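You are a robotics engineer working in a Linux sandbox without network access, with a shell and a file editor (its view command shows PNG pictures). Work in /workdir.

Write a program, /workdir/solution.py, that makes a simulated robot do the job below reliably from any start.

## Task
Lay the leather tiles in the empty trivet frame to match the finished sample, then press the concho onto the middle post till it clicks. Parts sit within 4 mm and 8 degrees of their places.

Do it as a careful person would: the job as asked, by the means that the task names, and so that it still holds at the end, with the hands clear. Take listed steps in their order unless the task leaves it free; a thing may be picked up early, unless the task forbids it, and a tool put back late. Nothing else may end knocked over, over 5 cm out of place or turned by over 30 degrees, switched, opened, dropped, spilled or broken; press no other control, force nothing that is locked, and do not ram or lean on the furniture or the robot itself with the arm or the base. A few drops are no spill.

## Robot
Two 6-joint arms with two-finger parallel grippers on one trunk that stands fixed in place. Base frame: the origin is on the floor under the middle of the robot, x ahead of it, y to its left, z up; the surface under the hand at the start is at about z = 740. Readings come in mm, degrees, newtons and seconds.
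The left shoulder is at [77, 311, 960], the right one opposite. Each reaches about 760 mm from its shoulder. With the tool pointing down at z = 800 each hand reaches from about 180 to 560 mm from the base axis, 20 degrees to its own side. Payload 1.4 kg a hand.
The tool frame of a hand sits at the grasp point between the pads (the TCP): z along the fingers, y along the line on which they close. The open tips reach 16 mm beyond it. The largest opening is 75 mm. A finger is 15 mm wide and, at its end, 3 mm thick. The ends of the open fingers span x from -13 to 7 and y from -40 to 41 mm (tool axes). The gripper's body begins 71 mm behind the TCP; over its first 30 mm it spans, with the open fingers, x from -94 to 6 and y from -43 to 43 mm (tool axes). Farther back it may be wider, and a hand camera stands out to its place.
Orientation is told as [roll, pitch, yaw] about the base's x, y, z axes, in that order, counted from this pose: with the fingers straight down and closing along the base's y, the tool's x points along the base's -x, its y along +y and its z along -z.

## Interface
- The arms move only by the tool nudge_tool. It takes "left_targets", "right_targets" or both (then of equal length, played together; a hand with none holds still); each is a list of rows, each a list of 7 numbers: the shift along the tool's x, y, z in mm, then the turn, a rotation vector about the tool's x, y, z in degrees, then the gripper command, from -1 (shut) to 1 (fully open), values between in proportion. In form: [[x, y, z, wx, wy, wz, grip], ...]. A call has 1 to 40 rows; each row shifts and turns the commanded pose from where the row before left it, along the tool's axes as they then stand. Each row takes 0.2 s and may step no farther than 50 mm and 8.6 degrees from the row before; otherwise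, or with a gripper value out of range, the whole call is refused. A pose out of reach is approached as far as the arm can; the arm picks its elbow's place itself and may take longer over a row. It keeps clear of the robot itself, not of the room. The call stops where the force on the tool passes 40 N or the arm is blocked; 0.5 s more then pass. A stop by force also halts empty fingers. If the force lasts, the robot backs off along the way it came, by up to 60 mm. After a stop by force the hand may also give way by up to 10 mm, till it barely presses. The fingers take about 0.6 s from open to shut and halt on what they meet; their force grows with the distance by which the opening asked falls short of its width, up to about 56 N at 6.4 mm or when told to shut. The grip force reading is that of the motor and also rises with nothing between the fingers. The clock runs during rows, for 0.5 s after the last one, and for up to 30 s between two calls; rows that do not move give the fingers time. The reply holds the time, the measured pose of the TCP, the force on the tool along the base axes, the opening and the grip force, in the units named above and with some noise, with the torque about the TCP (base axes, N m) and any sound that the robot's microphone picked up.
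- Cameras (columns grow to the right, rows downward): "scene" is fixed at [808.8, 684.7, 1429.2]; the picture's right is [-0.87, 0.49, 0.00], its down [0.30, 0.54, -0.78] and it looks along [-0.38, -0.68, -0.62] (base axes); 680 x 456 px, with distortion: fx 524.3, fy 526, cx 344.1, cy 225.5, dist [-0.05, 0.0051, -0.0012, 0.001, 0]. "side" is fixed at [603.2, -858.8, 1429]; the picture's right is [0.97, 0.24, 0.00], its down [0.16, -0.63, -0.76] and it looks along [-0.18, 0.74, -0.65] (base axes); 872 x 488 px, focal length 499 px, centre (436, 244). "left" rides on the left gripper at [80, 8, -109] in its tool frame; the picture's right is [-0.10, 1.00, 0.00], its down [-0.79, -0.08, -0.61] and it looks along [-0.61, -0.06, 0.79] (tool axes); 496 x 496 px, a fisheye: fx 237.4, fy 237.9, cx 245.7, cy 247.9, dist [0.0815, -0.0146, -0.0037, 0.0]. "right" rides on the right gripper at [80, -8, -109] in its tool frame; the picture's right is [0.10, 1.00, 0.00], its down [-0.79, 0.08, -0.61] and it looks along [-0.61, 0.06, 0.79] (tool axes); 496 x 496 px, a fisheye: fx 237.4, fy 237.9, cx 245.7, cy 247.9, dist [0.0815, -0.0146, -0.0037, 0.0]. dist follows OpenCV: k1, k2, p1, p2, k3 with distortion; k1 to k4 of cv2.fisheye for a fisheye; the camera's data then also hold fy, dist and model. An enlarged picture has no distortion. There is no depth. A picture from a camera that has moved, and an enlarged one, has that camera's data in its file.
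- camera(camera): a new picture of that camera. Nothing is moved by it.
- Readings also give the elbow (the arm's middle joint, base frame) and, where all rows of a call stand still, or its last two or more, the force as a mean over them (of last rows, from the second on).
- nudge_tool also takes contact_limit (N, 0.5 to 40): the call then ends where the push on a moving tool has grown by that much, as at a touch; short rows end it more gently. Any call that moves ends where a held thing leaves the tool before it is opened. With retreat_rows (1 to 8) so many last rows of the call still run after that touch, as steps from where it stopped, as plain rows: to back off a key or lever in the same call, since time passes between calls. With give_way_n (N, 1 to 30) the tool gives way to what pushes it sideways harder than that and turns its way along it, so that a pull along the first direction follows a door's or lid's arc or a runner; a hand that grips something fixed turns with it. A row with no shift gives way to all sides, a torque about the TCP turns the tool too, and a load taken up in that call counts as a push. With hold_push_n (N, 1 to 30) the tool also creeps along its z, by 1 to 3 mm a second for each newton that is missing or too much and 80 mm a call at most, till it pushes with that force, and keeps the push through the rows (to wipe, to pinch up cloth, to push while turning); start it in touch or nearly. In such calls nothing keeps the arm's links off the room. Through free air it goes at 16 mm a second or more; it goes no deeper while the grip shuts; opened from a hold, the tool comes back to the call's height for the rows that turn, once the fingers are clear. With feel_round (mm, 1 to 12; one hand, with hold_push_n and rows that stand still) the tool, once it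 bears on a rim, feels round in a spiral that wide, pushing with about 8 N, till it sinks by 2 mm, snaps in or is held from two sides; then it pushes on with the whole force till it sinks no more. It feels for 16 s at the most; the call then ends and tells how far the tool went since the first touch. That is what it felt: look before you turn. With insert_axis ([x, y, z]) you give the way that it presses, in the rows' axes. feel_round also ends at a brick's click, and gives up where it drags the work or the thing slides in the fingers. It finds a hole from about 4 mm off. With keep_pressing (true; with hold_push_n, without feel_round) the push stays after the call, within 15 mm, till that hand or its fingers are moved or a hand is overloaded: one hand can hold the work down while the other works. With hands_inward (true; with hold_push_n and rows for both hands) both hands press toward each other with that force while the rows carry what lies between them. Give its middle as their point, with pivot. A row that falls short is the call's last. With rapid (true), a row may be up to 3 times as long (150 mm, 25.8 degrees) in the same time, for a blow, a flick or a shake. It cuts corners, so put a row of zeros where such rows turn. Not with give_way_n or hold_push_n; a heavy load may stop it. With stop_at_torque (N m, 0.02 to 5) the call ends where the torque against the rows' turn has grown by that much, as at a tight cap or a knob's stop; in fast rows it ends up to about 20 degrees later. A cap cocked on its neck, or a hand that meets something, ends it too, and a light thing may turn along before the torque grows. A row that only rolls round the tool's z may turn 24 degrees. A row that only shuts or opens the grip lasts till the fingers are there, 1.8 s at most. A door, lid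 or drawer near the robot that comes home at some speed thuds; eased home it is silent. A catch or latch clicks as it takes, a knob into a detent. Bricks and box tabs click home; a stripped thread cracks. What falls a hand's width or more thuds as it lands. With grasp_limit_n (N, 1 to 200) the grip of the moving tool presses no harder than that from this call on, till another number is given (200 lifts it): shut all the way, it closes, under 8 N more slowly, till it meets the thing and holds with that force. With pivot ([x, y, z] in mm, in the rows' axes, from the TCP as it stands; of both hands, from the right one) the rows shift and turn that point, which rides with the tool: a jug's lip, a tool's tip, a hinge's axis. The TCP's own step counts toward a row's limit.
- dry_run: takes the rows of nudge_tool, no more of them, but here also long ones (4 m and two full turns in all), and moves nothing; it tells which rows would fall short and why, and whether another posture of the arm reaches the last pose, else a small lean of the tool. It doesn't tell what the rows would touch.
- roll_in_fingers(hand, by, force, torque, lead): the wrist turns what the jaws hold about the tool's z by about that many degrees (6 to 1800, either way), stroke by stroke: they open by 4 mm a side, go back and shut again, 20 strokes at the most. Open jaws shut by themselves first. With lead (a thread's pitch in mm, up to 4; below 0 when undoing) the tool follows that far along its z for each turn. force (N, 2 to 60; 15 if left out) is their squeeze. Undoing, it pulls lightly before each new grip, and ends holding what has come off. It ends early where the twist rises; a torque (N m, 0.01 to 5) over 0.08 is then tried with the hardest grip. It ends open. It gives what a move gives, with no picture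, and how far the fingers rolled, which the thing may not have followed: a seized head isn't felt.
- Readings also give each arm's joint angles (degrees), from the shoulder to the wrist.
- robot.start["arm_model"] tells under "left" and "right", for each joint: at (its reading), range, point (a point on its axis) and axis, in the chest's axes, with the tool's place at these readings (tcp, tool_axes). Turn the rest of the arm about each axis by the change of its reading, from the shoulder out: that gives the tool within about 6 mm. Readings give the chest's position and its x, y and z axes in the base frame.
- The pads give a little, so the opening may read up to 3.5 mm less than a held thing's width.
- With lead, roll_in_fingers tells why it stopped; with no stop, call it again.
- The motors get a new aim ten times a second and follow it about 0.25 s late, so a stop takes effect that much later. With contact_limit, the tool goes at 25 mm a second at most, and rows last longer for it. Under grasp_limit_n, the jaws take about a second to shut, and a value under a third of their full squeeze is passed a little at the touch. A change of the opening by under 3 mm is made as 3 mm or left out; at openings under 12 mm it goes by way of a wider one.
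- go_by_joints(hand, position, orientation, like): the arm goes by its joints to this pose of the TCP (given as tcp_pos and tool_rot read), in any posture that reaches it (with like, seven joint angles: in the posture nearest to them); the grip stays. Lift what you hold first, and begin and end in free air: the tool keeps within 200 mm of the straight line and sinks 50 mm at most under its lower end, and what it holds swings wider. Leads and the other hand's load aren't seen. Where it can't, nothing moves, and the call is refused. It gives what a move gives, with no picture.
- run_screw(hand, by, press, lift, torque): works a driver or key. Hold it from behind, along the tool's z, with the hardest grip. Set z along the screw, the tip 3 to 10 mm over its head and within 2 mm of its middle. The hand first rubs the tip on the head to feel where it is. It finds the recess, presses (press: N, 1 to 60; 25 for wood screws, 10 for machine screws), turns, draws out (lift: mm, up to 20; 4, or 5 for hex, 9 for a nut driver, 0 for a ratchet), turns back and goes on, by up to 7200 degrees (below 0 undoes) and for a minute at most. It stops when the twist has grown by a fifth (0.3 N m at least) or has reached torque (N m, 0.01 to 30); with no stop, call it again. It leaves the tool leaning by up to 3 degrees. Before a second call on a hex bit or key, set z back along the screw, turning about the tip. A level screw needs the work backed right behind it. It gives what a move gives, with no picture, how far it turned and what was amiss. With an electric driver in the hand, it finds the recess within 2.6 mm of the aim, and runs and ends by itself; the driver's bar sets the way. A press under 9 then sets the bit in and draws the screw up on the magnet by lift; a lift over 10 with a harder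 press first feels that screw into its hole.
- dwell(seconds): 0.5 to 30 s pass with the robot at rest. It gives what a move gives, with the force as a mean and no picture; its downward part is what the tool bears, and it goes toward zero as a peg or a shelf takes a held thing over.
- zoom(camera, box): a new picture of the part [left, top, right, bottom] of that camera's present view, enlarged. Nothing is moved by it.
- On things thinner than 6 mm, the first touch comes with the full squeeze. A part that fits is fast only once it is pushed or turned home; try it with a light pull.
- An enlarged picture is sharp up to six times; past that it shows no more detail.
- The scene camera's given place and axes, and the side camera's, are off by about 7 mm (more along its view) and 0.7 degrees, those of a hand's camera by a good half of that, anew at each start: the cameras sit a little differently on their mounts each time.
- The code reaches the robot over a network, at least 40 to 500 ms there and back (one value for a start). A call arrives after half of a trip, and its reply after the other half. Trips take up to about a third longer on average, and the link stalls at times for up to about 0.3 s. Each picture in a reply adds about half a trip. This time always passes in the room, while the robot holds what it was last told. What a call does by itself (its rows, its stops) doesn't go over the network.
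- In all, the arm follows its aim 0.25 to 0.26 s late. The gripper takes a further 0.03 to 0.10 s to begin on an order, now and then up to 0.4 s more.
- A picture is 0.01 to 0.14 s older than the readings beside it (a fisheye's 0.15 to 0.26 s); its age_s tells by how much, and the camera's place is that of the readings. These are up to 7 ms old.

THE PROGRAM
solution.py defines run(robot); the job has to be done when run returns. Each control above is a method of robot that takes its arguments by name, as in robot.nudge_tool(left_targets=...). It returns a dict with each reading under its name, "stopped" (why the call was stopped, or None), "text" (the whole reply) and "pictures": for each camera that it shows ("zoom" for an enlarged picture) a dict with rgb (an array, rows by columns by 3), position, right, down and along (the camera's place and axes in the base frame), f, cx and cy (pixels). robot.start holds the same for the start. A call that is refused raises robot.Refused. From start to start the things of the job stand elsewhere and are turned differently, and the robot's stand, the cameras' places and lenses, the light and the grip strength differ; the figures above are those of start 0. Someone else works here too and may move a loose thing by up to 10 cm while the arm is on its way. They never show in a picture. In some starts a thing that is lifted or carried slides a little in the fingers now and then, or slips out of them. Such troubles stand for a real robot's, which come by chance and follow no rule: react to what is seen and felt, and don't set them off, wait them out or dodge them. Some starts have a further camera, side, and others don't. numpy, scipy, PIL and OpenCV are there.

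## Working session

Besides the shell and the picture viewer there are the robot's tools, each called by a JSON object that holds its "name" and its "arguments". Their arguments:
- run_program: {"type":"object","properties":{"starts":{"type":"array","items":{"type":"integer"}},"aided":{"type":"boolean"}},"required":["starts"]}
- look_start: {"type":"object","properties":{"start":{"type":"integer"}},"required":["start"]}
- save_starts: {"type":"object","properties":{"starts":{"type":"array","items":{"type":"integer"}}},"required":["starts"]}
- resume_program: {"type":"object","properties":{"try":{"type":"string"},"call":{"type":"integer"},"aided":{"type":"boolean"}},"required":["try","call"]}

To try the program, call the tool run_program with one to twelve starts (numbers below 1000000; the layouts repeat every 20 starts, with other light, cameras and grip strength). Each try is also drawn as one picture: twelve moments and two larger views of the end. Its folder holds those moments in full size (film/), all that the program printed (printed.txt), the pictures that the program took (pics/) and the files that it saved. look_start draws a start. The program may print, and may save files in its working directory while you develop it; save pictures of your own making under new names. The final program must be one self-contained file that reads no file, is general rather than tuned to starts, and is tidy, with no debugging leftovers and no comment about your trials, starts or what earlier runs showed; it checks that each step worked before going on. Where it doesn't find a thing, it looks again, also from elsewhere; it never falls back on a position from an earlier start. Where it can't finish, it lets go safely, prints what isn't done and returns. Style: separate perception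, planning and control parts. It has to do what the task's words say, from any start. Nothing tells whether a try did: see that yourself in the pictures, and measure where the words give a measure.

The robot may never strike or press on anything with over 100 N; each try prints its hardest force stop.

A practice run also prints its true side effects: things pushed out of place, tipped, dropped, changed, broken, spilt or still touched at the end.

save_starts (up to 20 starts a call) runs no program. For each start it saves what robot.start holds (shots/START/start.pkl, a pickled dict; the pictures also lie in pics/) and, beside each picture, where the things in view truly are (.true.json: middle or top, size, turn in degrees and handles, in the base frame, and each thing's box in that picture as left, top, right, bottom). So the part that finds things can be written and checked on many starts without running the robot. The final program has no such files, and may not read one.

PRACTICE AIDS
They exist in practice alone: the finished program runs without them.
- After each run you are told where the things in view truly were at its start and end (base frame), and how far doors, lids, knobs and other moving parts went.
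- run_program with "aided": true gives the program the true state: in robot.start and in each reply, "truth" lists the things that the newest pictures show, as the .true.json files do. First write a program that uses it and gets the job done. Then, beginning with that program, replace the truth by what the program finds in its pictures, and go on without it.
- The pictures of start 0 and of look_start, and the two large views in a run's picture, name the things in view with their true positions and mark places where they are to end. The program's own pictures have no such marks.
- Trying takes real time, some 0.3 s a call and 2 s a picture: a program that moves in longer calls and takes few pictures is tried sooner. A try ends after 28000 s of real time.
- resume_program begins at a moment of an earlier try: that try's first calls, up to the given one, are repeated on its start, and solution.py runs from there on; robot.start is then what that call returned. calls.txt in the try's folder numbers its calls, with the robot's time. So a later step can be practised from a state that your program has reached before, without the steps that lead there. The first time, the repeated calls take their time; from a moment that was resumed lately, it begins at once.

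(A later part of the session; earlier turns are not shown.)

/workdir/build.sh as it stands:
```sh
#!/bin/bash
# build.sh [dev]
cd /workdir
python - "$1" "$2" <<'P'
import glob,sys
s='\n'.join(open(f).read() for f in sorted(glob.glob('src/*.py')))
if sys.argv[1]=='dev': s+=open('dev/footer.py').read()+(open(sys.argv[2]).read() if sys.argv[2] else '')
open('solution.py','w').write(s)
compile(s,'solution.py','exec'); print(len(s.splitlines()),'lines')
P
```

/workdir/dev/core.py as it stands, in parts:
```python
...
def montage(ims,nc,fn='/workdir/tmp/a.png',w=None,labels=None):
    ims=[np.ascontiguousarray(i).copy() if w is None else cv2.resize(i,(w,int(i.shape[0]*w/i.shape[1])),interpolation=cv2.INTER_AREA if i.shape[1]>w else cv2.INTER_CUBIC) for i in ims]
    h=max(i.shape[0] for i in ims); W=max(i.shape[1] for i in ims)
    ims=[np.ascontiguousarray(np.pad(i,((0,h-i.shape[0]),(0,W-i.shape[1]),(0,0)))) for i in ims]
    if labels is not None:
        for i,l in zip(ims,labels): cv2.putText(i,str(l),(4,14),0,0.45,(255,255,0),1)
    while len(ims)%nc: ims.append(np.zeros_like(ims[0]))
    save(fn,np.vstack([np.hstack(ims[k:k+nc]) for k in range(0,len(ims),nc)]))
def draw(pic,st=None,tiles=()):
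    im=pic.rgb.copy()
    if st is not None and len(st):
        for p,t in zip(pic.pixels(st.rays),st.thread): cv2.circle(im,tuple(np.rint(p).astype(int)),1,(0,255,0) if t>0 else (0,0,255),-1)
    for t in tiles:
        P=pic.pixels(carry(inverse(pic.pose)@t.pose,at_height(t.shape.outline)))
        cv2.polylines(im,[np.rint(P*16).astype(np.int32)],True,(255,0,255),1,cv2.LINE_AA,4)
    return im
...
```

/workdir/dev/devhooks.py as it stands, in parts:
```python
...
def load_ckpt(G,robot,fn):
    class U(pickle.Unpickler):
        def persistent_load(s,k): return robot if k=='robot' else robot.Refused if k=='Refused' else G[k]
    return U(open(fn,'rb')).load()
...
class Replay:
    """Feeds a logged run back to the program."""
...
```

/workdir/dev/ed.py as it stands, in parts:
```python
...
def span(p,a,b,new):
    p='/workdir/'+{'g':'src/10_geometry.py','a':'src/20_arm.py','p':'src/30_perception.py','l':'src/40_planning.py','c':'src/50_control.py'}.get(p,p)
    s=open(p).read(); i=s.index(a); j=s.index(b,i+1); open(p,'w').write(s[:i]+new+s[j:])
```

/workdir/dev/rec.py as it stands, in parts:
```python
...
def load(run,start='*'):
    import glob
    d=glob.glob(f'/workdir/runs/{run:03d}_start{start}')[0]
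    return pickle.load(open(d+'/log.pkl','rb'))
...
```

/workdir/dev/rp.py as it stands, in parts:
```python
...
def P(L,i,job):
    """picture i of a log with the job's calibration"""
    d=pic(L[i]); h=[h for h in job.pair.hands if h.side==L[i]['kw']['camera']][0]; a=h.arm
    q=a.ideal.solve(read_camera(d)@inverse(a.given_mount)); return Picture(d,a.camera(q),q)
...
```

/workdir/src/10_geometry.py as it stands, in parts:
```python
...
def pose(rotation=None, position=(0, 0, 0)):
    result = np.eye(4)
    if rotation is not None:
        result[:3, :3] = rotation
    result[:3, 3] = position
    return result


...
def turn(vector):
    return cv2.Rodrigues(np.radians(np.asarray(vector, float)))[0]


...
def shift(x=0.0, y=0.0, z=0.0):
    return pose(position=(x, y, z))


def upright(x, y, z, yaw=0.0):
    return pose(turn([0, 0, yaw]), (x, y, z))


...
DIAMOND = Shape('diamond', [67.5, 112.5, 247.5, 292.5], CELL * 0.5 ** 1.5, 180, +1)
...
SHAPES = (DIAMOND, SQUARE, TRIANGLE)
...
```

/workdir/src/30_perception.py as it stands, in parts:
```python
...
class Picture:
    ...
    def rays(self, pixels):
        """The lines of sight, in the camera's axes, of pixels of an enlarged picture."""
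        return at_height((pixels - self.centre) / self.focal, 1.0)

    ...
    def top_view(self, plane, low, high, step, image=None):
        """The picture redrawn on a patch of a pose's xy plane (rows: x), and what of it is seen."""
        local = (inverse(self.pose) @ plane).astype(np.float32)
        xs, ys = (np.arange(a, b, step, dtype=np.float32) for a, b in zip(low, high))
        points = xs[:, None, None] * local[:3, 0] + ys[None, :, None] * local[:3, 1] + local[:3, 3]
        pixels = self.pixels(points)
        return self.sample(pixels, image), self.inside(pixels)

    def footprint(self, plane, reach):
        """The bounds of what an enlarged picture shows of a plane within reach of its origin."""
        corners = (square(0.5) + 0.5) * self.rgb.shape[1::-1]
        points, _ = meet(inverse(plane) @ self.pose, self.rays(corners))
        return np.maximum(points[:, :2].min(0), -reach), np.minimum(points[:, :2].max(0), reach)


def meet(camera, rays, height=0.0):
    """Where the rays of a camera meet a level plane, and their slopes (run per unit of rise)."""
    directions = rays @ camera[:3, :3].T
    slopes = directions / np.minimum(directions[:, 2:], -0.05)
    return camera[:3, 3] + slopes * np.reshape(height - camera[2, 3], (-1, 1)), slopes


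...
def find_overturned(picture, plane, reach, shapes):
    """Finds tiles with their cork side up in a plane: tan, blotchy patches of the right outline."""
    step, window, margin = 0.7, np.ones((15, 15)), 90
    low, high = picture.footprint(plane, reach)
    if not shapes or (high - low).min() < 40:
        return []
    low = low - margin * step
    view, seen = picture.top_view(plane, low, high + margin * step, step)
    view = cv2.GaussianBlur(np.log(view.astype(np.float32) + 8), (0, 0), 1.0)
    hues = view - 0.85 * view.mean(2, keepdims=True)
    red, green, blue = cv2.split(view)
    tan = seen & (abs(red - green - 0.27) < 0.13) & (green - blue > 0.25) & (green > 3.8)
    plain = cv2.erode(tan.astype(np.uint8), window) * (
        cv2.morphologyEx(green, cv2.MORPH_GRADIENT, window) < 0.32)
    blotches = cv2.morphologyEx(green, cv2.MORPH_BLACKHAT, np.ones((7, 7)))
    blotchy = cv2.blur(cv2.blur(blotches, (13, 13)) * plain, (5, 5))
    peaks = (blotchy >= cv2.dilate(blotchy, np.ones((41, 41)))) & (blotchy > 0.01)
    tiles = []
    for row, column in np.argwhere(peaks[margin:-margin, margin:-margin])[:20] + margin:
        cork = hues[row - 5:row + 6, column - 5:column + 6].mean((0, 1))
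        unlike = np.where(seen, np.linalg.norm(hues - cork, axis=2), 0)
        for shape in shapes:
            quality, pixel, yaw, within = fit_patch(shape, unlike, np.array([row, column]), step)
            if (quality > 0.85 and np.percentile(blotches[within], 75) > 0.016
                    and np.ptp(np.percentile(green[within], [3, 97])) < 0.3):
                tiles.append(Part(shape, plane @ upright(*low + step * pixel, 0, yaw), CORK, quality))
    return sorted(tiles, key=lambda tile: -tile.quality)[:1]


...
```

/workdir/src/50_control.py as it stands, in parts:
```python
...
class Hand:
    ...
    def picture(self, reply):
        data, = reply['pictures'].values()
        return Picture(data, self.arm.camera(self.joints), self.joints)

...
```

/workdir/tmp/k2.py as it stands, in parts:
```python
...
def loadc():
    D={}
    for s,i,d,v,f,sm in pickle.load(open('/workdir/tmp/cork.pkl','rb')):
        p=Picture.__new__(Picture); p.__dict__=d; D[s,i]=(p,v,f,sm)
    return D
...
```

```bash
cd /workdir && cat dev/footer.py tmp/x4.py tmp/x3.py tmp/k7.py tmp/k5.py dev/ed.py dev/ps.py dev/tr.py
```

```text
# ---- development only ----
import sys as _sys; _sys.path.insert(0, '/workdir/dev')
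import devhooks as _dh
_MAX = 12
run = _dh.wrap(globals())
_RESUME=('029_start137',409)
def _resume(job,name,args):
    job.failures.clear()
    job.scout.surveys=1
    job.scout.look_for(shift(390,-85))
    _log('NOTE overturned',[t.pose[:3,3] for t in job.bench.overturned()])
    for _ in range(4):
        if job.bench.overturned(): job.persist(job.work_on_tiles,1)
    _log('NOTE end',[t.pose[:3,3] for t in job.bench.overturned()],job.bench.lacking())
_MAX=40
import random as _random
_st={'n':None,'rng':None,'k':0}
_take=Job.take
def _t(s,hand,move):
    _st['n']=None
    _take(s,hand,move)
    if _st['rng'] is None: _st['rng']=_random.Random(int(abs(hand.robot.start['left_tcp_pos'][0]*10)+hand.robot.start['pictures']['left']['rgb'].sum()%1000))
    if _st['rng'].random()<(0.4 if move.part.shape is not CONCHO else 0.5) and _st['k']<9: _st['n']=_st['rng'].randint(4,45)
Job.take=_t
_send=Hand.send
def _s(s,aims,still,**o):
    if s.held is not None and s.opening==0 and _st['n'] is not None and aims:
        if len(aims)>_st['n']:
            n=_st['n']; _st['n']=None; _st['k']+=1
            if n: _send(s,aims[:n],0)
            s.opening=s.width+10
            try: _send(s,aims[n:n+2],1)
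            finally: s.opening=0
            _log('NOTE DROP',s.held.shape.name,(inverse(_job.bench.frame.pose)@s.tool@s.held.pose)[:3,3].round(),s.reply.get('heard'))
            _send(s,[],4)
            raise Setback('forced drop')
        _st['n']-=len(aims)
    return _send(s,aims,still,**o)
Hand.send=_s
import sys; sys.path.insert(0,'/workdir/dev')
from rp import *
L=load(30,137); job=devhooks.load_ckpt(core.__dict__,devhooks.Replay(L),'runs/029_start137/ckpt_409.pkl')[0]
p=P(L,3,job)
o=core.fit_patch
def fp(shape,unlike,c,step):
    r=o(shape,unlike,c,step); fr=sys._getframe(1).f_locals
    print(c,(fr['low']+step*c+[390,-85]).round(),'%.2f'%r[0],r[1],np.percentile(fr['blotches'][r[3]],75),np.ptp(np.percentile(fr['green'][r[3]],[3,97]))); return r
core.fit_patch=fp
print(find_overturned(p,shift(390,-85,760),160,{DIAMOND}))
import sys; sys.path.insert(0,'/workdir/tmp')
from k2 import *
from multiprocessing import Pool
D=loadc()
def f(k):
    p,v,f,sm=D[k]; t0=time.time()
    c=meet(p.pose,p.rays(np.array([p.rgb.shape[1::-1]])/2),760)[0][0]; c[2]=768 if k[0]==134 else 760
    T=find_overturned(p,shift(*c),160,SHAPES)
    hit=[t for t in T if v and np.hypot(*(t.pose[:2,3]-v[0]['centre'][:2]))<20 and t.shape.name in v[0]['name']]
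    return k,bool(v),'%.2f'%hit[0].quality if hit else '-',['%s %s %s %.2f'%(k,t.shape.name,t.pose[:2,3].round(),t.quality) for t in T if t not in hit],time.time()-t0
if __name__=='__main__':
    cv2.setNumThreads(1)
    R=Pool(2).map(f,[k for k in D if D[k][0].pose[2,3]>930 or D[k][1]])
    for s in (137,139,140,134): print(s,' '.join(r[2] for r in R if r[0][0]==s and r[1]))
    F=sum((r[3] for r in R),[]); print(len(F),F[::max(len(F)//12,1)],np.mean([r[4] for r in R]))
def sub(p,a,b,n=1):
    p='/workdir/'+{'g':'src/10_geometry.py','a':'src/20_arm.py','p':'src/30_perception.py','l':'src/40_planning.py','c':'src/50_control.py'}.get(p,p)
    s=open(p).read(); assert s.count(a)>=1,(p,a); open(p,'w').write(s.replace(a,b) if n==0 else s.replace(a,b,n))
def span(p,a,b,new):
    p='/workdir/'+{'g':'src/10_geometry.py','a':'src/20_arm.py','p':'src/30_perception.py','l':'src/40_planning.py','c':'src/50_control.py'}.get(p,p)
    s=open(p).read(); i=s.index(a); j=s.index(b,i+1); open(p,'w').write(s[:i]+new+s[j:])
"""ps.py RUN START:IDX ... montage of the last picture up to each index"""
import sys; sys.path.insert(0,'/workdir/dev')
from rp import *
run=int(sys.argv[1]); ims=[];lab=[];C={}
for a in sys.argv[2:]:
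    s,idx=a.split(':'); L=C.get(s) or load(run,s); C[s]=L
    for i in map(int,idx.split(',')):
        i=max(j for j in range(i+1) if L[j]['name'] in('zoom','camera')); ims.append(pic(L[i])['rgb']); lab.append(f'{s}:{i}')
montage(ims,min(len(ims),3 if len(ims)<7 else 4),w=496 if len(ims)<7 else 400,labels=lab)
"""tr.py RUN START FROM TO: replays and prints the trace"""
import sys; sys.path.insert(0,'/workdir/dev')
from rp import *
import io,contextlib,re
run,s,a,b=int(sys.argv[1]),sys.argv[2],int(sys.argv[3]),int(sys.argv[4])
o=io.StringIO()
with contextlib.redirect_stdout(o): replay(run,s,b,True)
for l in o.getvalue().splitlines():
    m=re.match(r'\[(\d+)\]',l)
    if m and int(m[1])>=a: print(l[:150])
```

```bash
cd /workdir && cat dev/rp.py dev/devhooks.py tmp/k2.py dev/fin.py dev/ss.sh; time python tmp/k7.py; python dev/ps.py 30 137:3
```

```text
import sys; sys.path.insert(0,'/workdir/dev')
from core import *
import core, devhooks
from rec import load, pic
def replay(run,start,until=None,show=False):
    return devhooks.replay(core.__dict__,load(run,start),until,show)
def P(L,i,job):
    """picture i of a log with the job's calibration"""
    d=pic(L[i]); h=[h for h in job.pair.hands if h.side==L[i]['kw']['camera']][0]; a=h.arm
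    q=a.ideal.solve(read_camera(d)@inverse(a.given_mount)); return Picture(d,a.camera(q),q)
def draw_frame(p,F,im=None,laid=()):
    im=p.rgb.copy() if im is None else im
    for r,z,c in ((RIM_OUTER,RIM_TOP,(0,255,0)),(RIM_INNER,RIM_TOP,(0,255,255))):
        c4=square(r); pts=np.vstack([np.linspace(a,b,20) for a,b in zip(c4,np.roll(c4,-1,0))])
        Q=p.pixels(carry(inverse(p.pose)@F,at_height(pts,z)))
        for q in Q:
            if abs(q).max()<2000: cv2.circle(im,tuple(np.rint(q*16).astype(int)),12,c,-1,cv2.LINE_AA,4)
    return im
import pickle, traceback, time, numpy as np, cv2, sys, builtins
from rec import Rec
def instrument(G, robot, out):
    """Logs what the program believes (dev only)."""
    Job=G['Job']; f=lambda a,n=1:' '.join(f'%.{n}f'%v for v in np.ravel(a))
    def log(*a): out.append('[%d] '%(len(robot.log)-1)+' '.join(map(str,a)))
    G['_log']=log
    def patch(cls,name,before=None,after=None):
        if not hasattr(cls,name): return
        o=getattr(cls,name)
        def g(self,*a,**k):
            if before: before(self,*a,**k)
            r=o(self,*a,**k)
            if after: after(self,r,*a,**k)
            return r
        setattr(cls,name,g)
    Scout=G['Scout']; B=G['between']; inv=G['inverse']
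    pitch=lambda g:round(np.degrees(np.arcsin(-(g.pose[:3,0]@[0,0,1]))))
    def sl(s,m): return 'TUMBLE' if m.path else 'RELAY' if m.slot is None else 'C' if m.slot is s.bench.seat else s.bench.slots.index(m.slot)
    patch(Job,'take',lambda s,h,m,*a:log('TAKE',h.side,m.part.shape.name,m.part.colour,f(m.place[:3,3],0),'pitch',pitch(m.grip),'slot',sl(s,m),'cost %.0f'%m.cost),
          lambda s,r,h,m,*a:log('  held w',h.width,'of',m.grip.width,'F',h.reply[h.side+'_finger_force']))
    patch(Scout,'see_again',None,lambda s,r,h,t,p:log('  tile',f(r[:3,3]),'tilt %.1f q %.2f'%(G['tilt_of'](r),t.quality),'d',f(B(p,r)),'tips',f((inv(r)@h.tool@G['shift'](z=16))[:3,3])))
    def b(s,h,*a): s._h=h.held.pose
    patch(Scout,'see_held',b,lambda s,r,h,*a:np.abs(B(s._h,h.held.pose)).max()>0.4 and log('  hold change' if np.abs(B(s._h,h.held.pose)[:3]).max()<3.5 and np.abs(B(s._h,h.held.pose)[3:]).max()<4 else 'NOTE slid',f(B(s._h,h.held.pose))))
    patch(Job,'let_go',lambda s,h:h.held is not None and log('  pinch %.1f'%-(inv(h.held.pose)@G['shift'](z=16))[2,3]))
    def b2(s,h,*a): s._f=s.bench.frame.pose
    patch(Scout,'take_frame',b2,lambda s,r,h,p,fit:log('  frame',f(fit.pose[:3,3]),'d',f(B(s._f,fit.pose)),fit.sides,fit.stitches))
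    def b3(s,h,goal,*a,**k): G['_g']=goal
    def a3(s,r,h,goal,*a,**k): G['_g']=None
    patch(Job,'steer',b3,a3)
    patch(Scout,'see_over_frame',None,lambda s,r,h:G.get('_g') is not None and log(' steer z %.1f miss'%G['_g'][2,3],f(B(G['_g'],r)),'lag',f(h.lag[:3]),'aim-read',f((h.aim-h.read)[:3,3]),'F',f(h.reply[h.side+'_contact_force'],0)))
    patch(Job,'lay',lambda s,h,slot:None,lambda s,r,h,slot:log('LAID',f(B(slot.pose,s.bench.laid[slot].pose_near(slot.pose))[[0,1,5]])))
    patch(Scout,'survey',None,lambda s,r,*a,**k:log('SURVEY' if s.surveys<2 else 'NOTE survey',len(s.bench.loose),f(s.pair.arms[0].errors),'|',f(s.pair.arms[1].errors)))
    patch(Scout,'find_sample',None,lambda s,r:log('SAMPLE',f(s.bench.sample[:3,3]),[x.colour for x in s.bench.slots[:8]],'loose',len(s.bench.loose)))
    patch(Scout,'see_concho',None,lambda s,r,h,g,*a:log('  concho',f(r.pose[:3,3])+' tilt %.1f q %.2f d '%(G['tilt_of'](r.pose),r.quality)+f(B(g,r.pose))))
    patch(Scout,'find_concho',None,lambda s,r:r and log('  found concho',f(s.bench.concho.pose[:3,3])))
    patch(Scout,'see_released',None,lambda s,r,h,p:log('PRESS result' if r.shape is G['CONCHO'] else '  released',f(B(p.pose,r.pose)),'q %.2f'%r.quality))
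    patch(G['Hand'],'push',None,lambda s,r,d,*a:log('PRESS' if 'heard' in s.reply else '  push','%.1f'%d,s.reply[s.side+'_contact_force'],s.reply.get('heard','')))
    patch(Job,'straighten',lambda s,slot:log('NOTE straighten',s.bench.slots.index(slot),f((s.bench.laid[slot].pose-slot.pose)[:2,3])))
    patch(Scout,'see_laid',None,lambda s,r,h,t:log('  laid',h.side,f([(t.pose-k.pose)[:2,3] for k,v in s.bench.laid.items() if v is t]),'tips',f((h.tool@G['shift'](z=16))[:3,3]-r),'F',f(h.reply[h.side+'_contact_force'],0)))
    patch(Job,'draw_out',lambda s,t,w:log('NOTE draw_out',t.shape.name,t.colour,f(t.pose[:3,3]),'way',f(w)))
    patch(Job,'roll_over',None,lambda s,r,h,p:log('NOTE rolled',f(p[-1][:3,3]),'overturned',len(s.bench.overturned()),'lacking',len(s.bench.lacking())))
    def ins(s,r):
        e=np.array([B(k.pose,t.pose_near(k.pose))[[0,1,5]] for k,t in s.bench.laid.items()]+[[0,0,0]])
        log('NOTE inspect laid',len(s.bench.laid),'worst %.1f mm %.1f deg'%(np.hypot(*e[:,:2].T).max(),np.abs(e[:,2]).max()),'loose',len(s.bench.loose),'strays',[(t.shape.name,f((inv(s.bench.frame.pose)@t.pose)[:3,3]),round(G['tilt_of'](t.pose))) for t in s.bench.loose if s.bench.is_on_frame(t.pose,30)])
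    patch(Scout,'inspect_frame',None,ins)
    if isinstance(robot,Rec):
        for name in ('lay_next_tile','try_concho'):
            patch(Job,name,lambda s,*a,name=name,**k:save_ckpt(G,robot,(s,name,a),'ckpt_%d.pkl'%(len(robot.log)-1+G.get('_base',0))))
    si=G['Setback'].__init__
    def init(self,*a):
        si(self,*a); log('SETBACK',*a)
        if sum('SETBACK' in o for o in out)>G.get('_MAX',99): raise Done('too many setbacks')
    G['Setback'].__init__=init
    def pr(*a):
        e=sys.exc_info()[1]
        if e is not None and not isinstance(e,(G['Setback'],Done)): builtins.print(traceback.format_exc()[-700:]); log('SETBACK EXC',repr(e))
        elif e is None: builtins.print(*a)
    G['print']=pr
    ji=Job.__init__
    def jinit(self,*a): ji(self,*a); G['_job']=self
    Job.__init__=jinit
def _names(G): return {k:v for k,v in G.items() if (isinstance(v,type) and v.__module__==G['__name__']) or isinstance(v,G['Shape'])}
def save_ckpt(G,robot,obj,fn):
    ids={id(v):k for k,v in _names(G).items()}; ids[id(robot)]='robot'; ids[id(robot.Refused)]='Refused'
    class P(pickle.Pickler):
        def persistent_id(s,o): return ids.get(id(o))
    P(open(fn,'wb')).dump(obj)
def load_ckpt(G,robot,fn):
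    class U(pickle.Unpickler):
        def persistent_load(s,k): return robot if k=='robot' else robot.Refused if k=='Refused' else G[k]
    return U(open(fn,'rb')).load()
def wrap(G):
    inner=G['run']
    def run(robot):
        robot=Rec(robot); out=[]
        instrument(G,robot,out); t0=time.time()
        try:
            if G.get('_RESUME'):
                d,n=G['_RESUME']; G['_base']=n; job,name,args=load_ckpt(G,robot,f'/workdir/runs/{d}/ckpt_{n}.pkl'); G['_job']=job
                G['_resume'](job,name,args)
            else: inner(robot)
        except Done as e: print(e)
        except BaseException: print(traceback.format_exc()[-1500:])
        finally:
            robot.done(); open('trace.txt','w').write('\n'.join(out)+'\n'); print('calls',len(robot.log),'real %.0f s'%(time.time()-t0))
    return run
class Done(BaseException): pass
class Replay:
    """Feeds a logged run back to the program."""
    class Refused(Exception): pass
    def __init__(s,L,until=None):
        s.L=L; s.log=[L[0]]; s.start=s._full(L[0]['r']); s.until=until or len(L)-1
    def _full(s,r):
        r=dict(r)
        if r.get('pictures'): r['pictures']={k:{**p,'rgb':cv2.imdecode(p['rgb'],1)} for k,p in r['pictures'].items()}
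        return r
    def __getattr__(s,name):
        def call(**kw):
            if len(s.log)>s.until: raise Done('end')
            l=s.L[len(s.log)]
            if l['name']!=name: raise Done(f'diverged at {len(s.log)}: {name} for {l["name"]}')
            s.log.append(l); return s._full(l['r'])
        return call
def replay(G,L,until=None,show=True):
    robot=Replay(L,until); out=[]; instrument(G,robot,out); G['_robot']=robot
    try: G['run'](robot)
    except Done as e: out.append(str(e))
    finally:
        if show: print('\n'.join(out))
    return G['_job']
import sys; sys.path.insert(0,'/workdir/dev')
from rp import *
def loadc():
    D={}
    for s,i,d,v,f,sm in pickle.load(open('/workdir/tmp/cork.pkl','rb')):
        p=Picture.__new__(Picture); p.__dict__=d; D[s,i]=(p,v,f,sm)
    return D
if __name__=='__main__':
  D=loadc(); ims=[]
  for k in ((137,271),(139,476),(140,606),(134,426)):
    p,v,f,sm=D[k]; t=v[0]
    view,seen=p.top_view(shift(*t['centre'][:2],t['foot_top_z'][1]),[-100,-100],[100,100],0.5)
    lg=np.log(cv2.GaussianBlur(view.astype(np.float32),(0,0),1.5)+8)
    red=lg[...,0]-lg[...,1]; sat=lg[...,1]-lg[...,2]
    g=np.log(view.astype(np.float32)@np.float32([.35,.5,.15])+8)
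    g=cv2.GaussianBlur(g,(0,0),1.3)
    xx,yy,xy=cv2.Sobel(g,-1,2,0),cv2.Sobel(g,-1,0,2),cv2.Sobel(g,-1,1,1)
    lo=(xx+yy)/2-np.hypot((xx-yy)/2,xy)
    sp=cv2.blur(np.clip(lo,0,0.03),(13,13))
    print(k,[(a[190:210,190:210].mean().round(3),a[190:210,120:130].mean().round(3)) for a in (red,sat,sp*100)])
    c=lambda a,l,h:cv2.applyColorMap(np.uint8(np.clip((a-l)/(h-l),0,1)*255),cv2.COLORMAP_TURBO)[...,::-1]
    ims+=[view,c(red,0,0.5),c(sat,0,0.7),c(sp,0,0.004)]
  montage(ims,4,w=330)
"""fin.py RUN...: true final errors from the truth in the logs (aided) or result text"""
import sys,glob,re; sys.path.insert(0,'/workdir/dev')
from core import *
def errors(things):
    C=np.array([t[1] for t in things]); c=np.array([min((375,425,475),key=lambda x:abs(x-C[:,0].mean())),round((C[:,1].mean()+5)/10)*10-5])
    out=[]
    for name,p,yaw in things:
        sh=[x for x in SHAPES if x.name in name][0]
        T=upright(*(np.array(p[:2])-c),0,yaw+{DIAMOND:0,SQUARE:45,TRIANGLE:180}[sh])@shift(-1.95 if sh is TRIANGLE else 0); t=Part(sh,T)
        sl=min((s for s in pattern() if s.shape is sh),key=lambda s:apart(s.pose,T)); m=between(sl.pose,t.pose_near(sl.pose))
        out.append((np.hypot(*m[:2]),abs(m[5]),p[2]-762,sh.name[0],m[0]))
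    return out
def things(l): return [(t['name'],t['centre'],t['yaw']) for t in l['r'].get('truth',[]) if 'tile' in t['name']]
if __name__=='__main__':
  for run in sys.argv[1:]:
    for d in sorted(glob.glob(f'/workdir/runs/{int(run):03d}_start*')):
        L=pickle.load(open(d+'/log.pkl','rb')); T=open(d+'/trace.txt').read()
        m=re.search(r'\[(\d+)\] TAKE \w+ (square|triangle)',T)
        if not m: continue
        known={}
        E=errors(things(max(L[-8:],key=lambda l:len(things(l)))))
        C=np.mean([t[1] for t in things(max(L[-8:],key=lambda l:len(things(l))))],0)
        S=[t for t in things(L[int(m[1])]) if 'diamond' in t[0] and np.hypot(*(np.array(t[1])-C)[:2])<60]
        S=errors(S) if len(S)==8 else [(np.nan,)]
        print(d.split('/')[-1],'star',np.sort([e[0] for e in S])[-2:].round(1),'end',len(E),['%s%.1f'%(e[3],e[0]) for e in sorted(E)[-2:]],'deg %.1f'%max(e[1] for e in E),'z',max(abs(e[2]) for e in E))
#break
#!/bin/bash
cd /workdir; python dev/sm.py $1 | grep -v "inspect laid\|PRESS\|^ *$" | sed -E 's/ ?[LR][0-9]+\/-?[0-9]+\([0-9]+;[0-9.]+\)//g; s/stopped: stopped in//' | grep -v "^ *$" | cut -c1-${2:-110}
[113 500] [248.  66.] 0.34 [123 482] 0.01279211 0.06721495628356955
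[116 465] [250.  41.] 0.36 [124 463] 0.01302731 0.0614677095413203
[123 400] [255.  -4.] 0.47 [129 430] 0.010556102 0.07916973590850862
[156 244] [ 278. -114.] 0.49 [162 242] 0.009893894 0.06869432926178032
[306 297] [383. -76.] 0.66 [304 277] 0.033625007 0.18998525142669642
[347 339] [412. -47.] 0.64 [361 341] 0.027970314 0.5169036960601803
[358 418] [420.   8.] 0.57 [342 436] 0.008634567 0.268535223007202
[368 384] [427. -16.] 0.58 [360 396] 0.014282346 0.10819123268127395
[393 450] [444.  31.] 0.47 [399 420] 0.022087455 0.5616617631912231
[393 451] [444.  31.] 0.46 [399 421] 0.022193909 0.5575502014160163
[393 452] [444.  32.] 0.44 [397 424] 0.02729857 0.5422490882873534
[394 450] [445.  31.] 0.47 [400 420] 0.020352483 0.5540502643585201
[394 451] [445.  31.] 0.44 [400 421] 0.020670295 0.546375231742859
[394 452] [445.  32.] 0.42 [400 430] 0.019192934 0.5482988262176507
[395 450] [445.  31.] 0.45 [399 420] 0.022087455 0.5616617631912231
[395 451] [445.  31.] 0.45 [399 421] 0.022193909 0.5575502014160163
[395 452] [445.  32.] 0.42 [397 424] 0.02729857 0.5422490882873534
[442 434] [478.  19.] 0.50 [430 404] 0.009386182 0.20552011966705308
[444 373] [480. -23.] 0.55 [472 389] 0.03157711 0.8278037071228024
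[]
real	0m2.032s
user	0m2.013s
sys	0m0.133s
```

View /workdir/tmp/a.png

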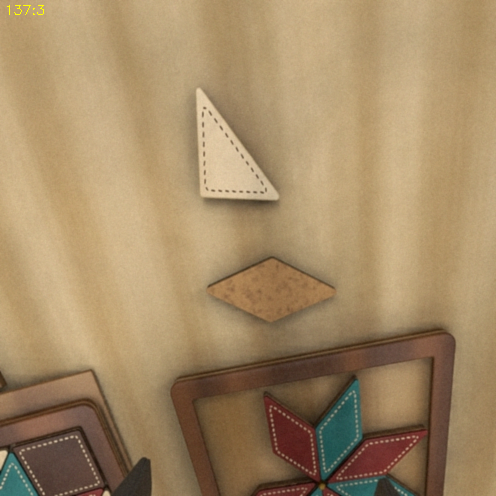

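```bash
cd /workdir && cat > tmp/k8.py <<'E'
import sys; sys.path.insert(0,'/workdir/dev')
from rp import *
L=load(30,137); job=devhooks.load_ckpt(core.__dict__,devhooks.Replay(L),'runs/029_start137/ckpt_409.pkl')[0]
p=P(L,3,job)
o=core.fit_patch; ims=[]
def fp(shape,unlike,c,step):
    r=o(shape,unlike,c,step); fr=sys._getframe(1).f_locals
    if tuple(c)==(306,297):
        sl=np.s_[c[0]-70:c[0]+70,c[1]-90:c[1]+50]
        v=np.uint8(np.clip(np.exp(fr['view'])-8,0,255))[sl].copy()
        v=cv2.resize(v,None,fx=4,fy=4,interpolation=cv2.INTER_CUBIC)
        pts=shape.outline@turn([0,0,-r[2]])[:2,:2]/step+r[1]-[c[0]-70,c[1]-90]
        cv2.polylines(v,[np.int32((pts[:,::-1]+.5)*4)],True,(0,255,0))
        cm=lambda a,l,h:cv2.applyColorMap(np.uint8(np.clip((a-l)/(h-l),0,1)*255),cv2.COLORMAP_TURBO)[...,::-1]
        ims.extend([v,cm(unlike[sl],0,0.2),cm(fr['blotchy'][sl],0,0.04)])
    return r
core.fit_patch=fp
find_overturned(p,shift(390,-85,760),160,{DIAMOND})
montage(ims,3,w=500)
print(p.pose[:3,3], [ (t['name'],t['centre'],t['tilt']) for t in L[3]['r'].get('truth',[]) if t.get('tilt',0)>90])
E
python tmp/k8.py
```

```text
[ 373.44 -142.53 1044.47] [('leather diamond tile', [390.0, -85.0, 754.0], 180)]
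```

View /workdir/tmp/a.png

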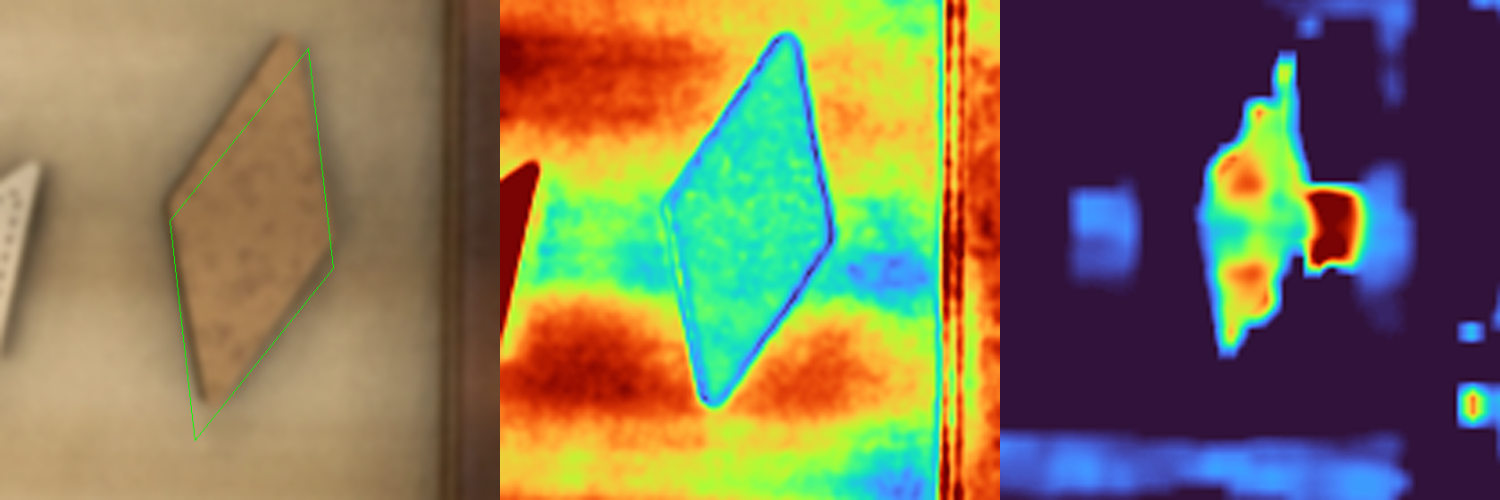

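```bash
cd /workdir && cat > tmp/k9.py <<'E'
import sys; sys.path.insert(0,'/workdir/tmp')
from k2 import *
cv2.setNumThreads(1)
D=loadc()
L=load(30,137); job=devhooks.load_ckpt(core.__dict__,devhooks.Replay(L),'runs/029_start137/ckpt_409.pkl')[0]
D[30,3]=(P(L,3,job),[t for t in L[3]['r']['truth'] if t.get('tilt',0)>90],None,None)
def maps(picture,plane,reach):
    step, window, margin = 0.7, np.ones((15, 15)), 90
    low, high = picture.footprint(plane, reach)
    low = low - margin * step
    view, seen = picture.top_view(plane, low, high + margin * step, step)
    view = cv2.GaussianBlur(np.log(view.astype(np.float32) + 8), (0, 0), 1.0)
    red, green, blue = cv2.split(view)
    tan = seen & (abs(red - green - 0.27) < 0.13) & (green - blue > 0.25) & (green > 3.8)
    plain = cv2.erode(tan.astype(np.uint8), window) * (cv2.morphologyEx(green, cv2.MORPH_GRADIENT, window) < 0.32)
    blotches = cv2.morphologyEx(green, cv2.MORPH_BLACKHAT, np.ones((7, 7)))
    A=cv2.blur(cv2.blur(blotches, (13, 13)) * plain, (5, 5))
    med=cv2.medianBlur(np.uint8(np.clip(blotches*2000,0,255)),19).astype(np.float32)/2000
    B=cv2.GaussianBlur(med*plain,(0,0),3)
    g=green-cv2.GaussianBlur(green,(0,0),4)
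    gx,gy=cv2.Sobel(g,-1,1,0)/8,cv2.Sobel(g,-1,0,1)/8
    xx,yy,xy=(cv2.blur(a,(11,11)) for a in (gx*gx,gy*gy,gx*gy))
    lo=np.sqrt(np.maximum((xx+yy)/2-np.hypot((xx-yy)/2,xy),0))
    C=cv2.GaussianBlur(lo*plain,(0,0),4)
    E=cv2.GaussianBlur(np.minimum(blotches,0.03)*plain,(0,0),5)
    return low,step,[A,B,C,E]
res={}
for k,(p,v,f,sm) in D.items():
    if not v: continue
    c=meet(p.pose,p.rays(np.array([p.rgb.shape[1::-1]])/2),760)[0][0]; c[2]=768 if k[0]==134 else 760
    low,step,M=maps(p,shift(*c),160)
    row=[]
    for m in M:
        pk=np.argwhere((m>=cv2.dilate(m,np.ones((41,41))))&(m>0)); pk=pk[np.argsort(-m[tuple(pk.T)])]
        xy=low+step*pk+c[:2]
        T=upright(*v[0]['centre'][:2],0,v[0]['yaw'])
        d=np.hypot(*(xy-v[0]['centre'][:2]).T)
        i=np.flatnonzero(d<22)
        row.append((i[0],m[tuple(pk[i[0]])],d[i[0]]) if len(i) else (-1,0,0))
    res.setdefault(k[0],[]).append(row)
for s,R in res.items():
    R=np.array(R); print(s,len(R))
    for j in range(4): print('  ','ABCE'[j],' '.join('%d'%r for r in R[:,j,0]),'val',np.percentile(R[R[:,j,0]>=0,j,1],[5,50]).round(4))
E
time python tmp/k9.py
```

```text
137 39
   A 0 0 0 0 1 0 0 0 0 0 0 0 0 0 0 0 0 0 0 0 0 0 0 2 0 0 0 0 0 0 0 0 1 0 0 0 0 0 0 val [0.04 0.04]
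   B 0 0 0 0 0 0 1 0 0 1 0 1 3 2 2 2 2 1 0 0 0 0 0 2 0 0 1 1 0 0 1 0 1 1 1 1 1 0 0 val [0.01 0.02]
   C 0 0 0 0 0 0 0 0 0 0 0 0 0 0 0 0 0 0 0 0 0 0 0 0 0 0 0 0 0 0 0 0 0 0 0 0 0 0 0 val [0.01 0.01]
   E 0 0 0 0 0 0 0 0 0 0 0 0 0 0 1 0 0 0 0 0 0 0 0 0 0 0 0 0 0 0 0 0 0 0 0 0 0 0 0 val [0.02 0.02]
139 44
   A 1 0 -1 3 1 2 0 2 1 3 0 3 1 5 1 0 0 2 0 0 0 0 0 0 0 0 0 0 0 0 0 1 2 2 0 1 2 0 1 1 2 0 0 0 val [0.02 0.04]
   B 0 0 -1 1 0 0 0 2 0 4 0 1 0 0 0 0 0 0 0 0 0 0 0 0 0 0 0 0 0 0 0 0 0 0 0 0 0 0 0 0 1 0 0 0 val [0.01 0.02]
   C 0 0 -1 3 1 0 1 1 1 2 0 6 1 4 1 2 1 3 0 0 0 0 0 0 0 0 0 0 0 0 0 0 0 0 0 0 0 0 0 0 0 0 0 0 val [0.01 0.01]
   E 0 0 -1 0 0 0 0 0 0 3 0 0 0 0 0 0 0 0 0 0 0 0 0 0 0 0 0 0 0 0 0 0 0 0 0 0 0 0 0 0 0 0 0 0 val [0.01 0.02]
140 18
   A 0 0 -1 0 0 0 0 0 2 0 1 0 0 0 0 0 1 0 val [0.03 0.04]
   B 0 0 -1 0 0 0 0 0 0 0 0 0 0 0 0 0 0 0 val [0.01 0.02]
   C 0 0 -1 0 0 0 0 0 0 0 0 0 0 0 0 0 0 0 val [0.01 0.01]
   E 0 0 -1 0 0 0 0 0 0 0 -1 0 0 0 0 0 0 0 val [0.02 0.02]
134 75
   A 0 -1 -1 -1 -1 -1 -1 -1 6 -1 -1 -1 -1 -1 5 6 -1 3 -1 15 0 0 0 0 1 1 2 1 -1 1 -1 -1 1 -1 -1 -1 1 1 1 1 1 2 0 0 0 0 -1 -1 4 12 12 -1 6 2 4 3 1 4 6 5 4 5 2 0 0 0 0 0 0 0 0 2 -1 0 -1 val [0.01 0.02]
   B 0 0 33 -1 -1 -1 25 16 10 33 23 24 24 28 7 13 -1 9 24 18 0 0 0 0 0 0 0 0 0 0 0 0 0 0 0 0 0 0 0 0 0 0 0 0 0 0 -1 -1 14 21 15 23 23 17 11 16 13 17 22 21 9 20 19 0 0 0 0 0 0 0 0 1 1 1 0 val [0.   0.01]
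   C 0 -1 -1 -1 -1 -1 -1 -1 -1 -1 -1 -1 -1 -1 -1 -1 -1 -1 -1 -1 0 0 0 -1 0 0 0 0 0 -1 0 0 0 -1 -1 0 -1 0 0 0 0 0 0 0 0 0 -1 -1 -1 -1 -1 -1 -1 -1 -1 -1 -1 -1 -1 -1 -1 -1 -1 0 0 0 0 0 0 0 0 0 0 -1 0 val [0.01 0.01]
   E 0 0 -1 -1 -1 -1 -1 -1 -1 -1 -1 -1 -1 -1 -1 -1 -1 -1 -1 -1 0 0 0 0 1 -1 -1 1 -1 -1 -1 -1 1 -1 -1 -1 -1 1 1 1 1 1 0 0 0 0 -1 -1 -1 -1 -1 -1 -1 -1 -1 -1 -1 -1 -1 -1 -1 -1 -1 0 0 0 0 0 0 0 0 0 -1 -1 0 val [0.01 0.02]
30 1
   A 0 val [0.05 0.05]
   B 1 val [0.02 0.02]
   C 0 val [0.01 0.01]
   E 0 val [0.02 0.02]
real	0m14.120s
user	0m13.480s
sys	0m0.741s
```

```bash
cd /workdir && python - <<'E'
import sys; sys.path.insert(0,'dev')
from ed import *
span('p',"    blotchy = cv2.blur(cv2.blur(blotches","        cork = hues","""    blotchy = cv2.GaussianBlur(np.minimum(blotches, 0.03) * plain, (0, 0), 5)
    peaks = (blotchy >= cv2.dilate(blotchy, np.ones((41, 41)))) & (blotchy > 0.006)
    peaks = np.argwhere(peaks[margin:-margin, margin:-margin]) + margin
    tiles = []
    for row, column in peaks[np.argsort(-blotchy[tuple(peaks.T)])[:5]]:
""")
E
cat dev/core.py; python tmp/k7.py; time python tmp/k5.py
```

```text
import glob,sys,pickle,time,json
for _f in sorted(glob.glob('/workdir/src/*.py')):
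    exec(compile(open(_f).read(),_f,'exec'))
np.set_printoptions(suppress=True,precision=2,linewidth=200)
def campose(p):
    U,_,V=np.linalg.svd(np.array([p['right'],p['down'],p['along']]).T); return pose(U@V,p['position'])
def save(fn,rgb): cv2.imwrite(fn,np.ascontiguousarray(rgb[...,::-1]))
def montage(ims,nc,fn='/workdir/tmp/a.png',w=None,labels=None):
    ims=[np.ascontiguousarray(i).copy() if w is None else cv2.resize(i,(w,int(i.shape[0]*w/i.shape[1])),interpolation=cv2.INTER_AREA if i.shape[1]>w else cv2.INTER_CUBIC) for i in ims]
    h=max(i.shape[0] for i in ims); W=max(i.shape[1] for i in ims)
    ims=[np.ascontiguousarray(np.pad(i,((0,h-i.shape[0]),(0,W-i.shape[1]),(0,0)))) for i in ims]
    if labels is not None:
        for i,l in zip(ims,labels): cv2.putText(i,str(l),(4,14),0,0.45,(255,255,0),1)
    while len(ims)%nc: ims.append(np.zeros_like(ims[0]))
    save(fn,np.vstack([np.hstack(ims[k:k+nc]) for k in range(0,len(ims),nc)]))
def draw(pic,st=None,tiles=()):
    im=pic.rgb.copy()
    if st is not None and len(st):
        for p,t in zip(pic.pixels(st.rays),st.thread): cv2.circle(im,tuple(np.rint(p).astype(int)),1,(0,255,0) if t>0 else (0,0,255),-1)
    for t in tiles:
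        P=pic.pixels(carry(inverse(pic.pose)@t.pose,at_height(t.shape.outline)))
        cv2.polylines(im,[np.rint(P*16).astype(np.int32)],True,(255,0,255),1,cv2.LINE_AA,4)
    return im
def truth(s):
    th={}
    for f in glob.glob(f'/workdir/shots/{s%20}/pics/*.true.json'):
        for t in json.load(open(f))['things']: th[tuple(t['centre'])]=t
    return list(th.values())
[287 276] [370. -91.] 1.00 [297 276] 0.029414177 0.19147500038146958
[297 301] [377. -74.] 0.57 [313 317] 0.013532877 0.7342813348770143
[313 276] [388. -91.] 1.00 [297 276] 0.029414177 0.19147500038146958
[367 380] [426. -18.] 0.58 [361 394] 0.014362693 0.11346884727478024
[123 449] [255.  30.] 0.44 [129 441] 0.010239959 0.08535092830658009
[Part(shape=<core.Shape object at 0x7f6346d127b0>, pose=array([[ -0.98,  -0.21,   0.  , 376.89],
       [  0.21,  -0.98,   0.  , -91.13],
       [  0.  ,   0.  ,   1.  , 760.  ],
       [  0.  ,   0.  ,   0.  ,   1.  ]]), colour='cork', quality=np.float32(0.99973506))]
137 - 1.00 - 1.00 1.00 1.00 1.00 1.00 1.00 1.00 1.00 - 1.00 1.00 1.00 1.00 1.00 1.00 1.00 1.00 1.00 1.00 - - 1.00 - 1.00 1.00 1.00 1.00 1.00 1.00 1.00 1.00 1.00 - - 1.00 -
139 1.00 - - - - 0.85 - - - - - - - - - - - 0.94 - - - 0.99 0.99 1.00 1.00 1.00 1.00 1.00 0.90 0.97 - 1.00 - - 0.99 0.99 1.00 1.00 - 1.00 0.99 0.96 - 0.99
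140 1.00 1.00 - 1.00 0.85 1.00 1.00 1.00 - - - 1.00 0.92 - 1.00 1.00 1.00 1.00
134 0.91 0.99 - - - - - - - - - - - - - - - - - - 1.00 1.00 - 0.87 - - - - - - - - - - - - - - - - - - 1.00 1.00 - - - - - - - - - - - - - - - - - - - 1.00 1.00 - 0.87 - - - - - - - -
6 ['(137, 248) triangle [415.  90.] 0.96', '(137, 427) square [419.  97.] 0.98', '(139, 412) diamond [ 167. -256.] 0.93', '(139, 614) diamond [ 166. -263.] 0.87', '(134, 479) triangle [339.  57.] 0.97', '(134, 481) triangle [340.  57.] 0.91'] 1.0229591158933418
real	4m47.259s
user	9m19.037s
sys	0m4.960s
```

```bash
cd /workdir && cat > tmp/k10.py <<'E'
import sys; sys.path.insert(0,'/workdir/tmp')
from k2 import *
D=loadc()
K=[k for k in D if k[0]==139 and D[k][1]]
sel=[K[i] for i in (1,3,6,8,10,13,16,19)]+[(137,248),(137,427),(139,412),(134,479)]
ims=[]
for k in sel:
    p,v,f,sm=D[k]
    c=meet(p.pose,p.rays(np.array([p.rgb.shape[1::-1]])/2),760)[0][0]; c[2]=768 if k[0]==134 else 760
    ims.append(draw(p,tiles=find_overturned(p,shift(*c),160,SHAPES)))
montage(ims,4,w=380,labels=sel)
E
python tmp/k10.py
```

```text
(no output)
```

View /workdir/tmp/a.png

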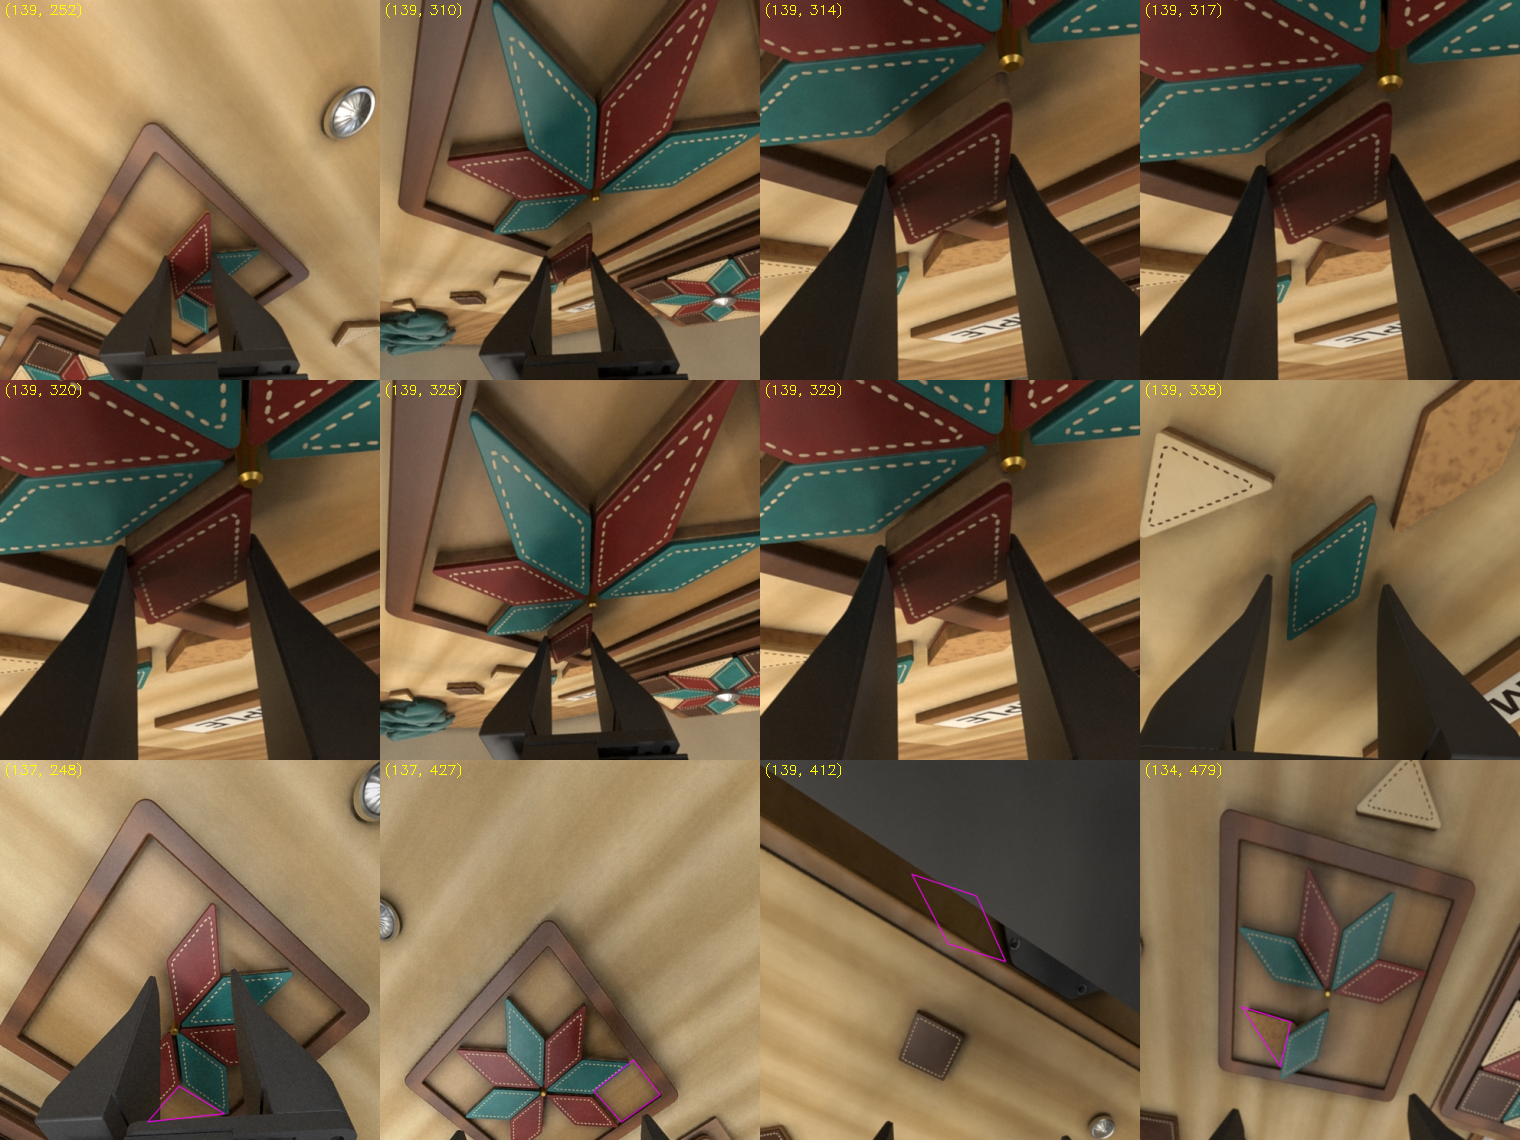

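```bash
cd /workdir && ./build.sh dev tmp/x4.py
```

```text
2165 lines
```

{"name": "resume_program", "arguments": {"try": "029_start137", "call": 409, "aided": true}}

```text
start 137: the program ran to its end; ended at 912 s after 40 calls; force stops 0; side effects: none; picture: runs/031_start137/film.png
truly, at the start (base frame, mm): leather diamond tile middle [312.0, 284.0, 754.0], turned -20.0 degrees; leather diamond tile middle [526.0, -280.0, 754.0], turned 179.0 degrees; leather diamond tile middle [385.0, -255.0, 754.0], turned -84.0 degrees; leather diamond tile middle [347.0, 418.0, 754.0], turned -125.0 degrees; leather diamond tile middle [229.0, 347.0, 754.0], turned 94.0 degrees; leather diamond tile middle [470.0, -140.0, 754.0], turned -83.0 degrees; leather diamond tile middle [409.0, 229.0, 754.0], turned 140.0 degrees; leather diamond tile middle [254.0, -266.0, 754.0], turned -173.0 degrees; leather triangle tile middle [453.0, 381.0, 754.0], turned -122.0 degrees; leather triangle tile middle [556.0, 388.0, 754.0], turned -97.0 degrees; leather triangle tile middle [406.0, -143.0, 754.0], turned -147.0 degrees; leather triangle tile middle [419.0, -344.0, 754.0], turned 52.0 degrees; leather square tile middle [547.0, 229.0, 754.0], turned 8.0 degrees; leather square tile middle [215.0, 230.0, 754.0], turned -46.0 degrees; leather square tile middle [215.0, -140.0, 754.0], turned -45.0 degrees; leather square tile middle [331.0, -351.0, 754.0], turned -114.0 degrees
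truly, at the end (base frame, mm): leather diamond tile middle [359.0, 83.0, 762.0], turned -67.0 degrees; leather diamond tile middle [359.0, 7.0, 762.0], turned -112.0 degrees; leather diamond tile middle [390.0, 8.0, 762.0], turned -68.0 degrees; leather diamond tile middle [391.0, 83.0, 762.0], turned -113.0 degrees; leather diamond tile middle [335.0, 31.0, 762.0], turned -158.0 degrees; leather diamond tile middle [512.0, -125.0, 754.0], turned 57.0 degrees; leather diamond tile middle [414.0, 59.0, 762.0], turned -157.0 degrees; leather diamond tile middle [336.0, 62.0, 762.0], turned 157.0 degrees; leather triangle tile middle [453.0, 381.0, 754.0], turned -122.0 degrees; leather triangle tile middle [556.0, 388.0, 754.0], turned -98.0 degrees; leather triangle tile middle [406.0, -143.0, 754.0], turned -147.0 degrees; leather triangle tile middle [419.0, -344.0, 754.0], turned 52.0 degrees; leather square tile middle [547.0, 229.0, 754.0], turned 8.0 degrees; leather square tile middle [215.0, 230.0, 754.0], turned -46.0 degrees; leather square tile middle [215.0, -140.0, 754.0], turned -45.0 degrees; leather square tile middle [331.0, -351.0, 754.0], turned -114.0 degrees
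calls 41 real 46 s
```

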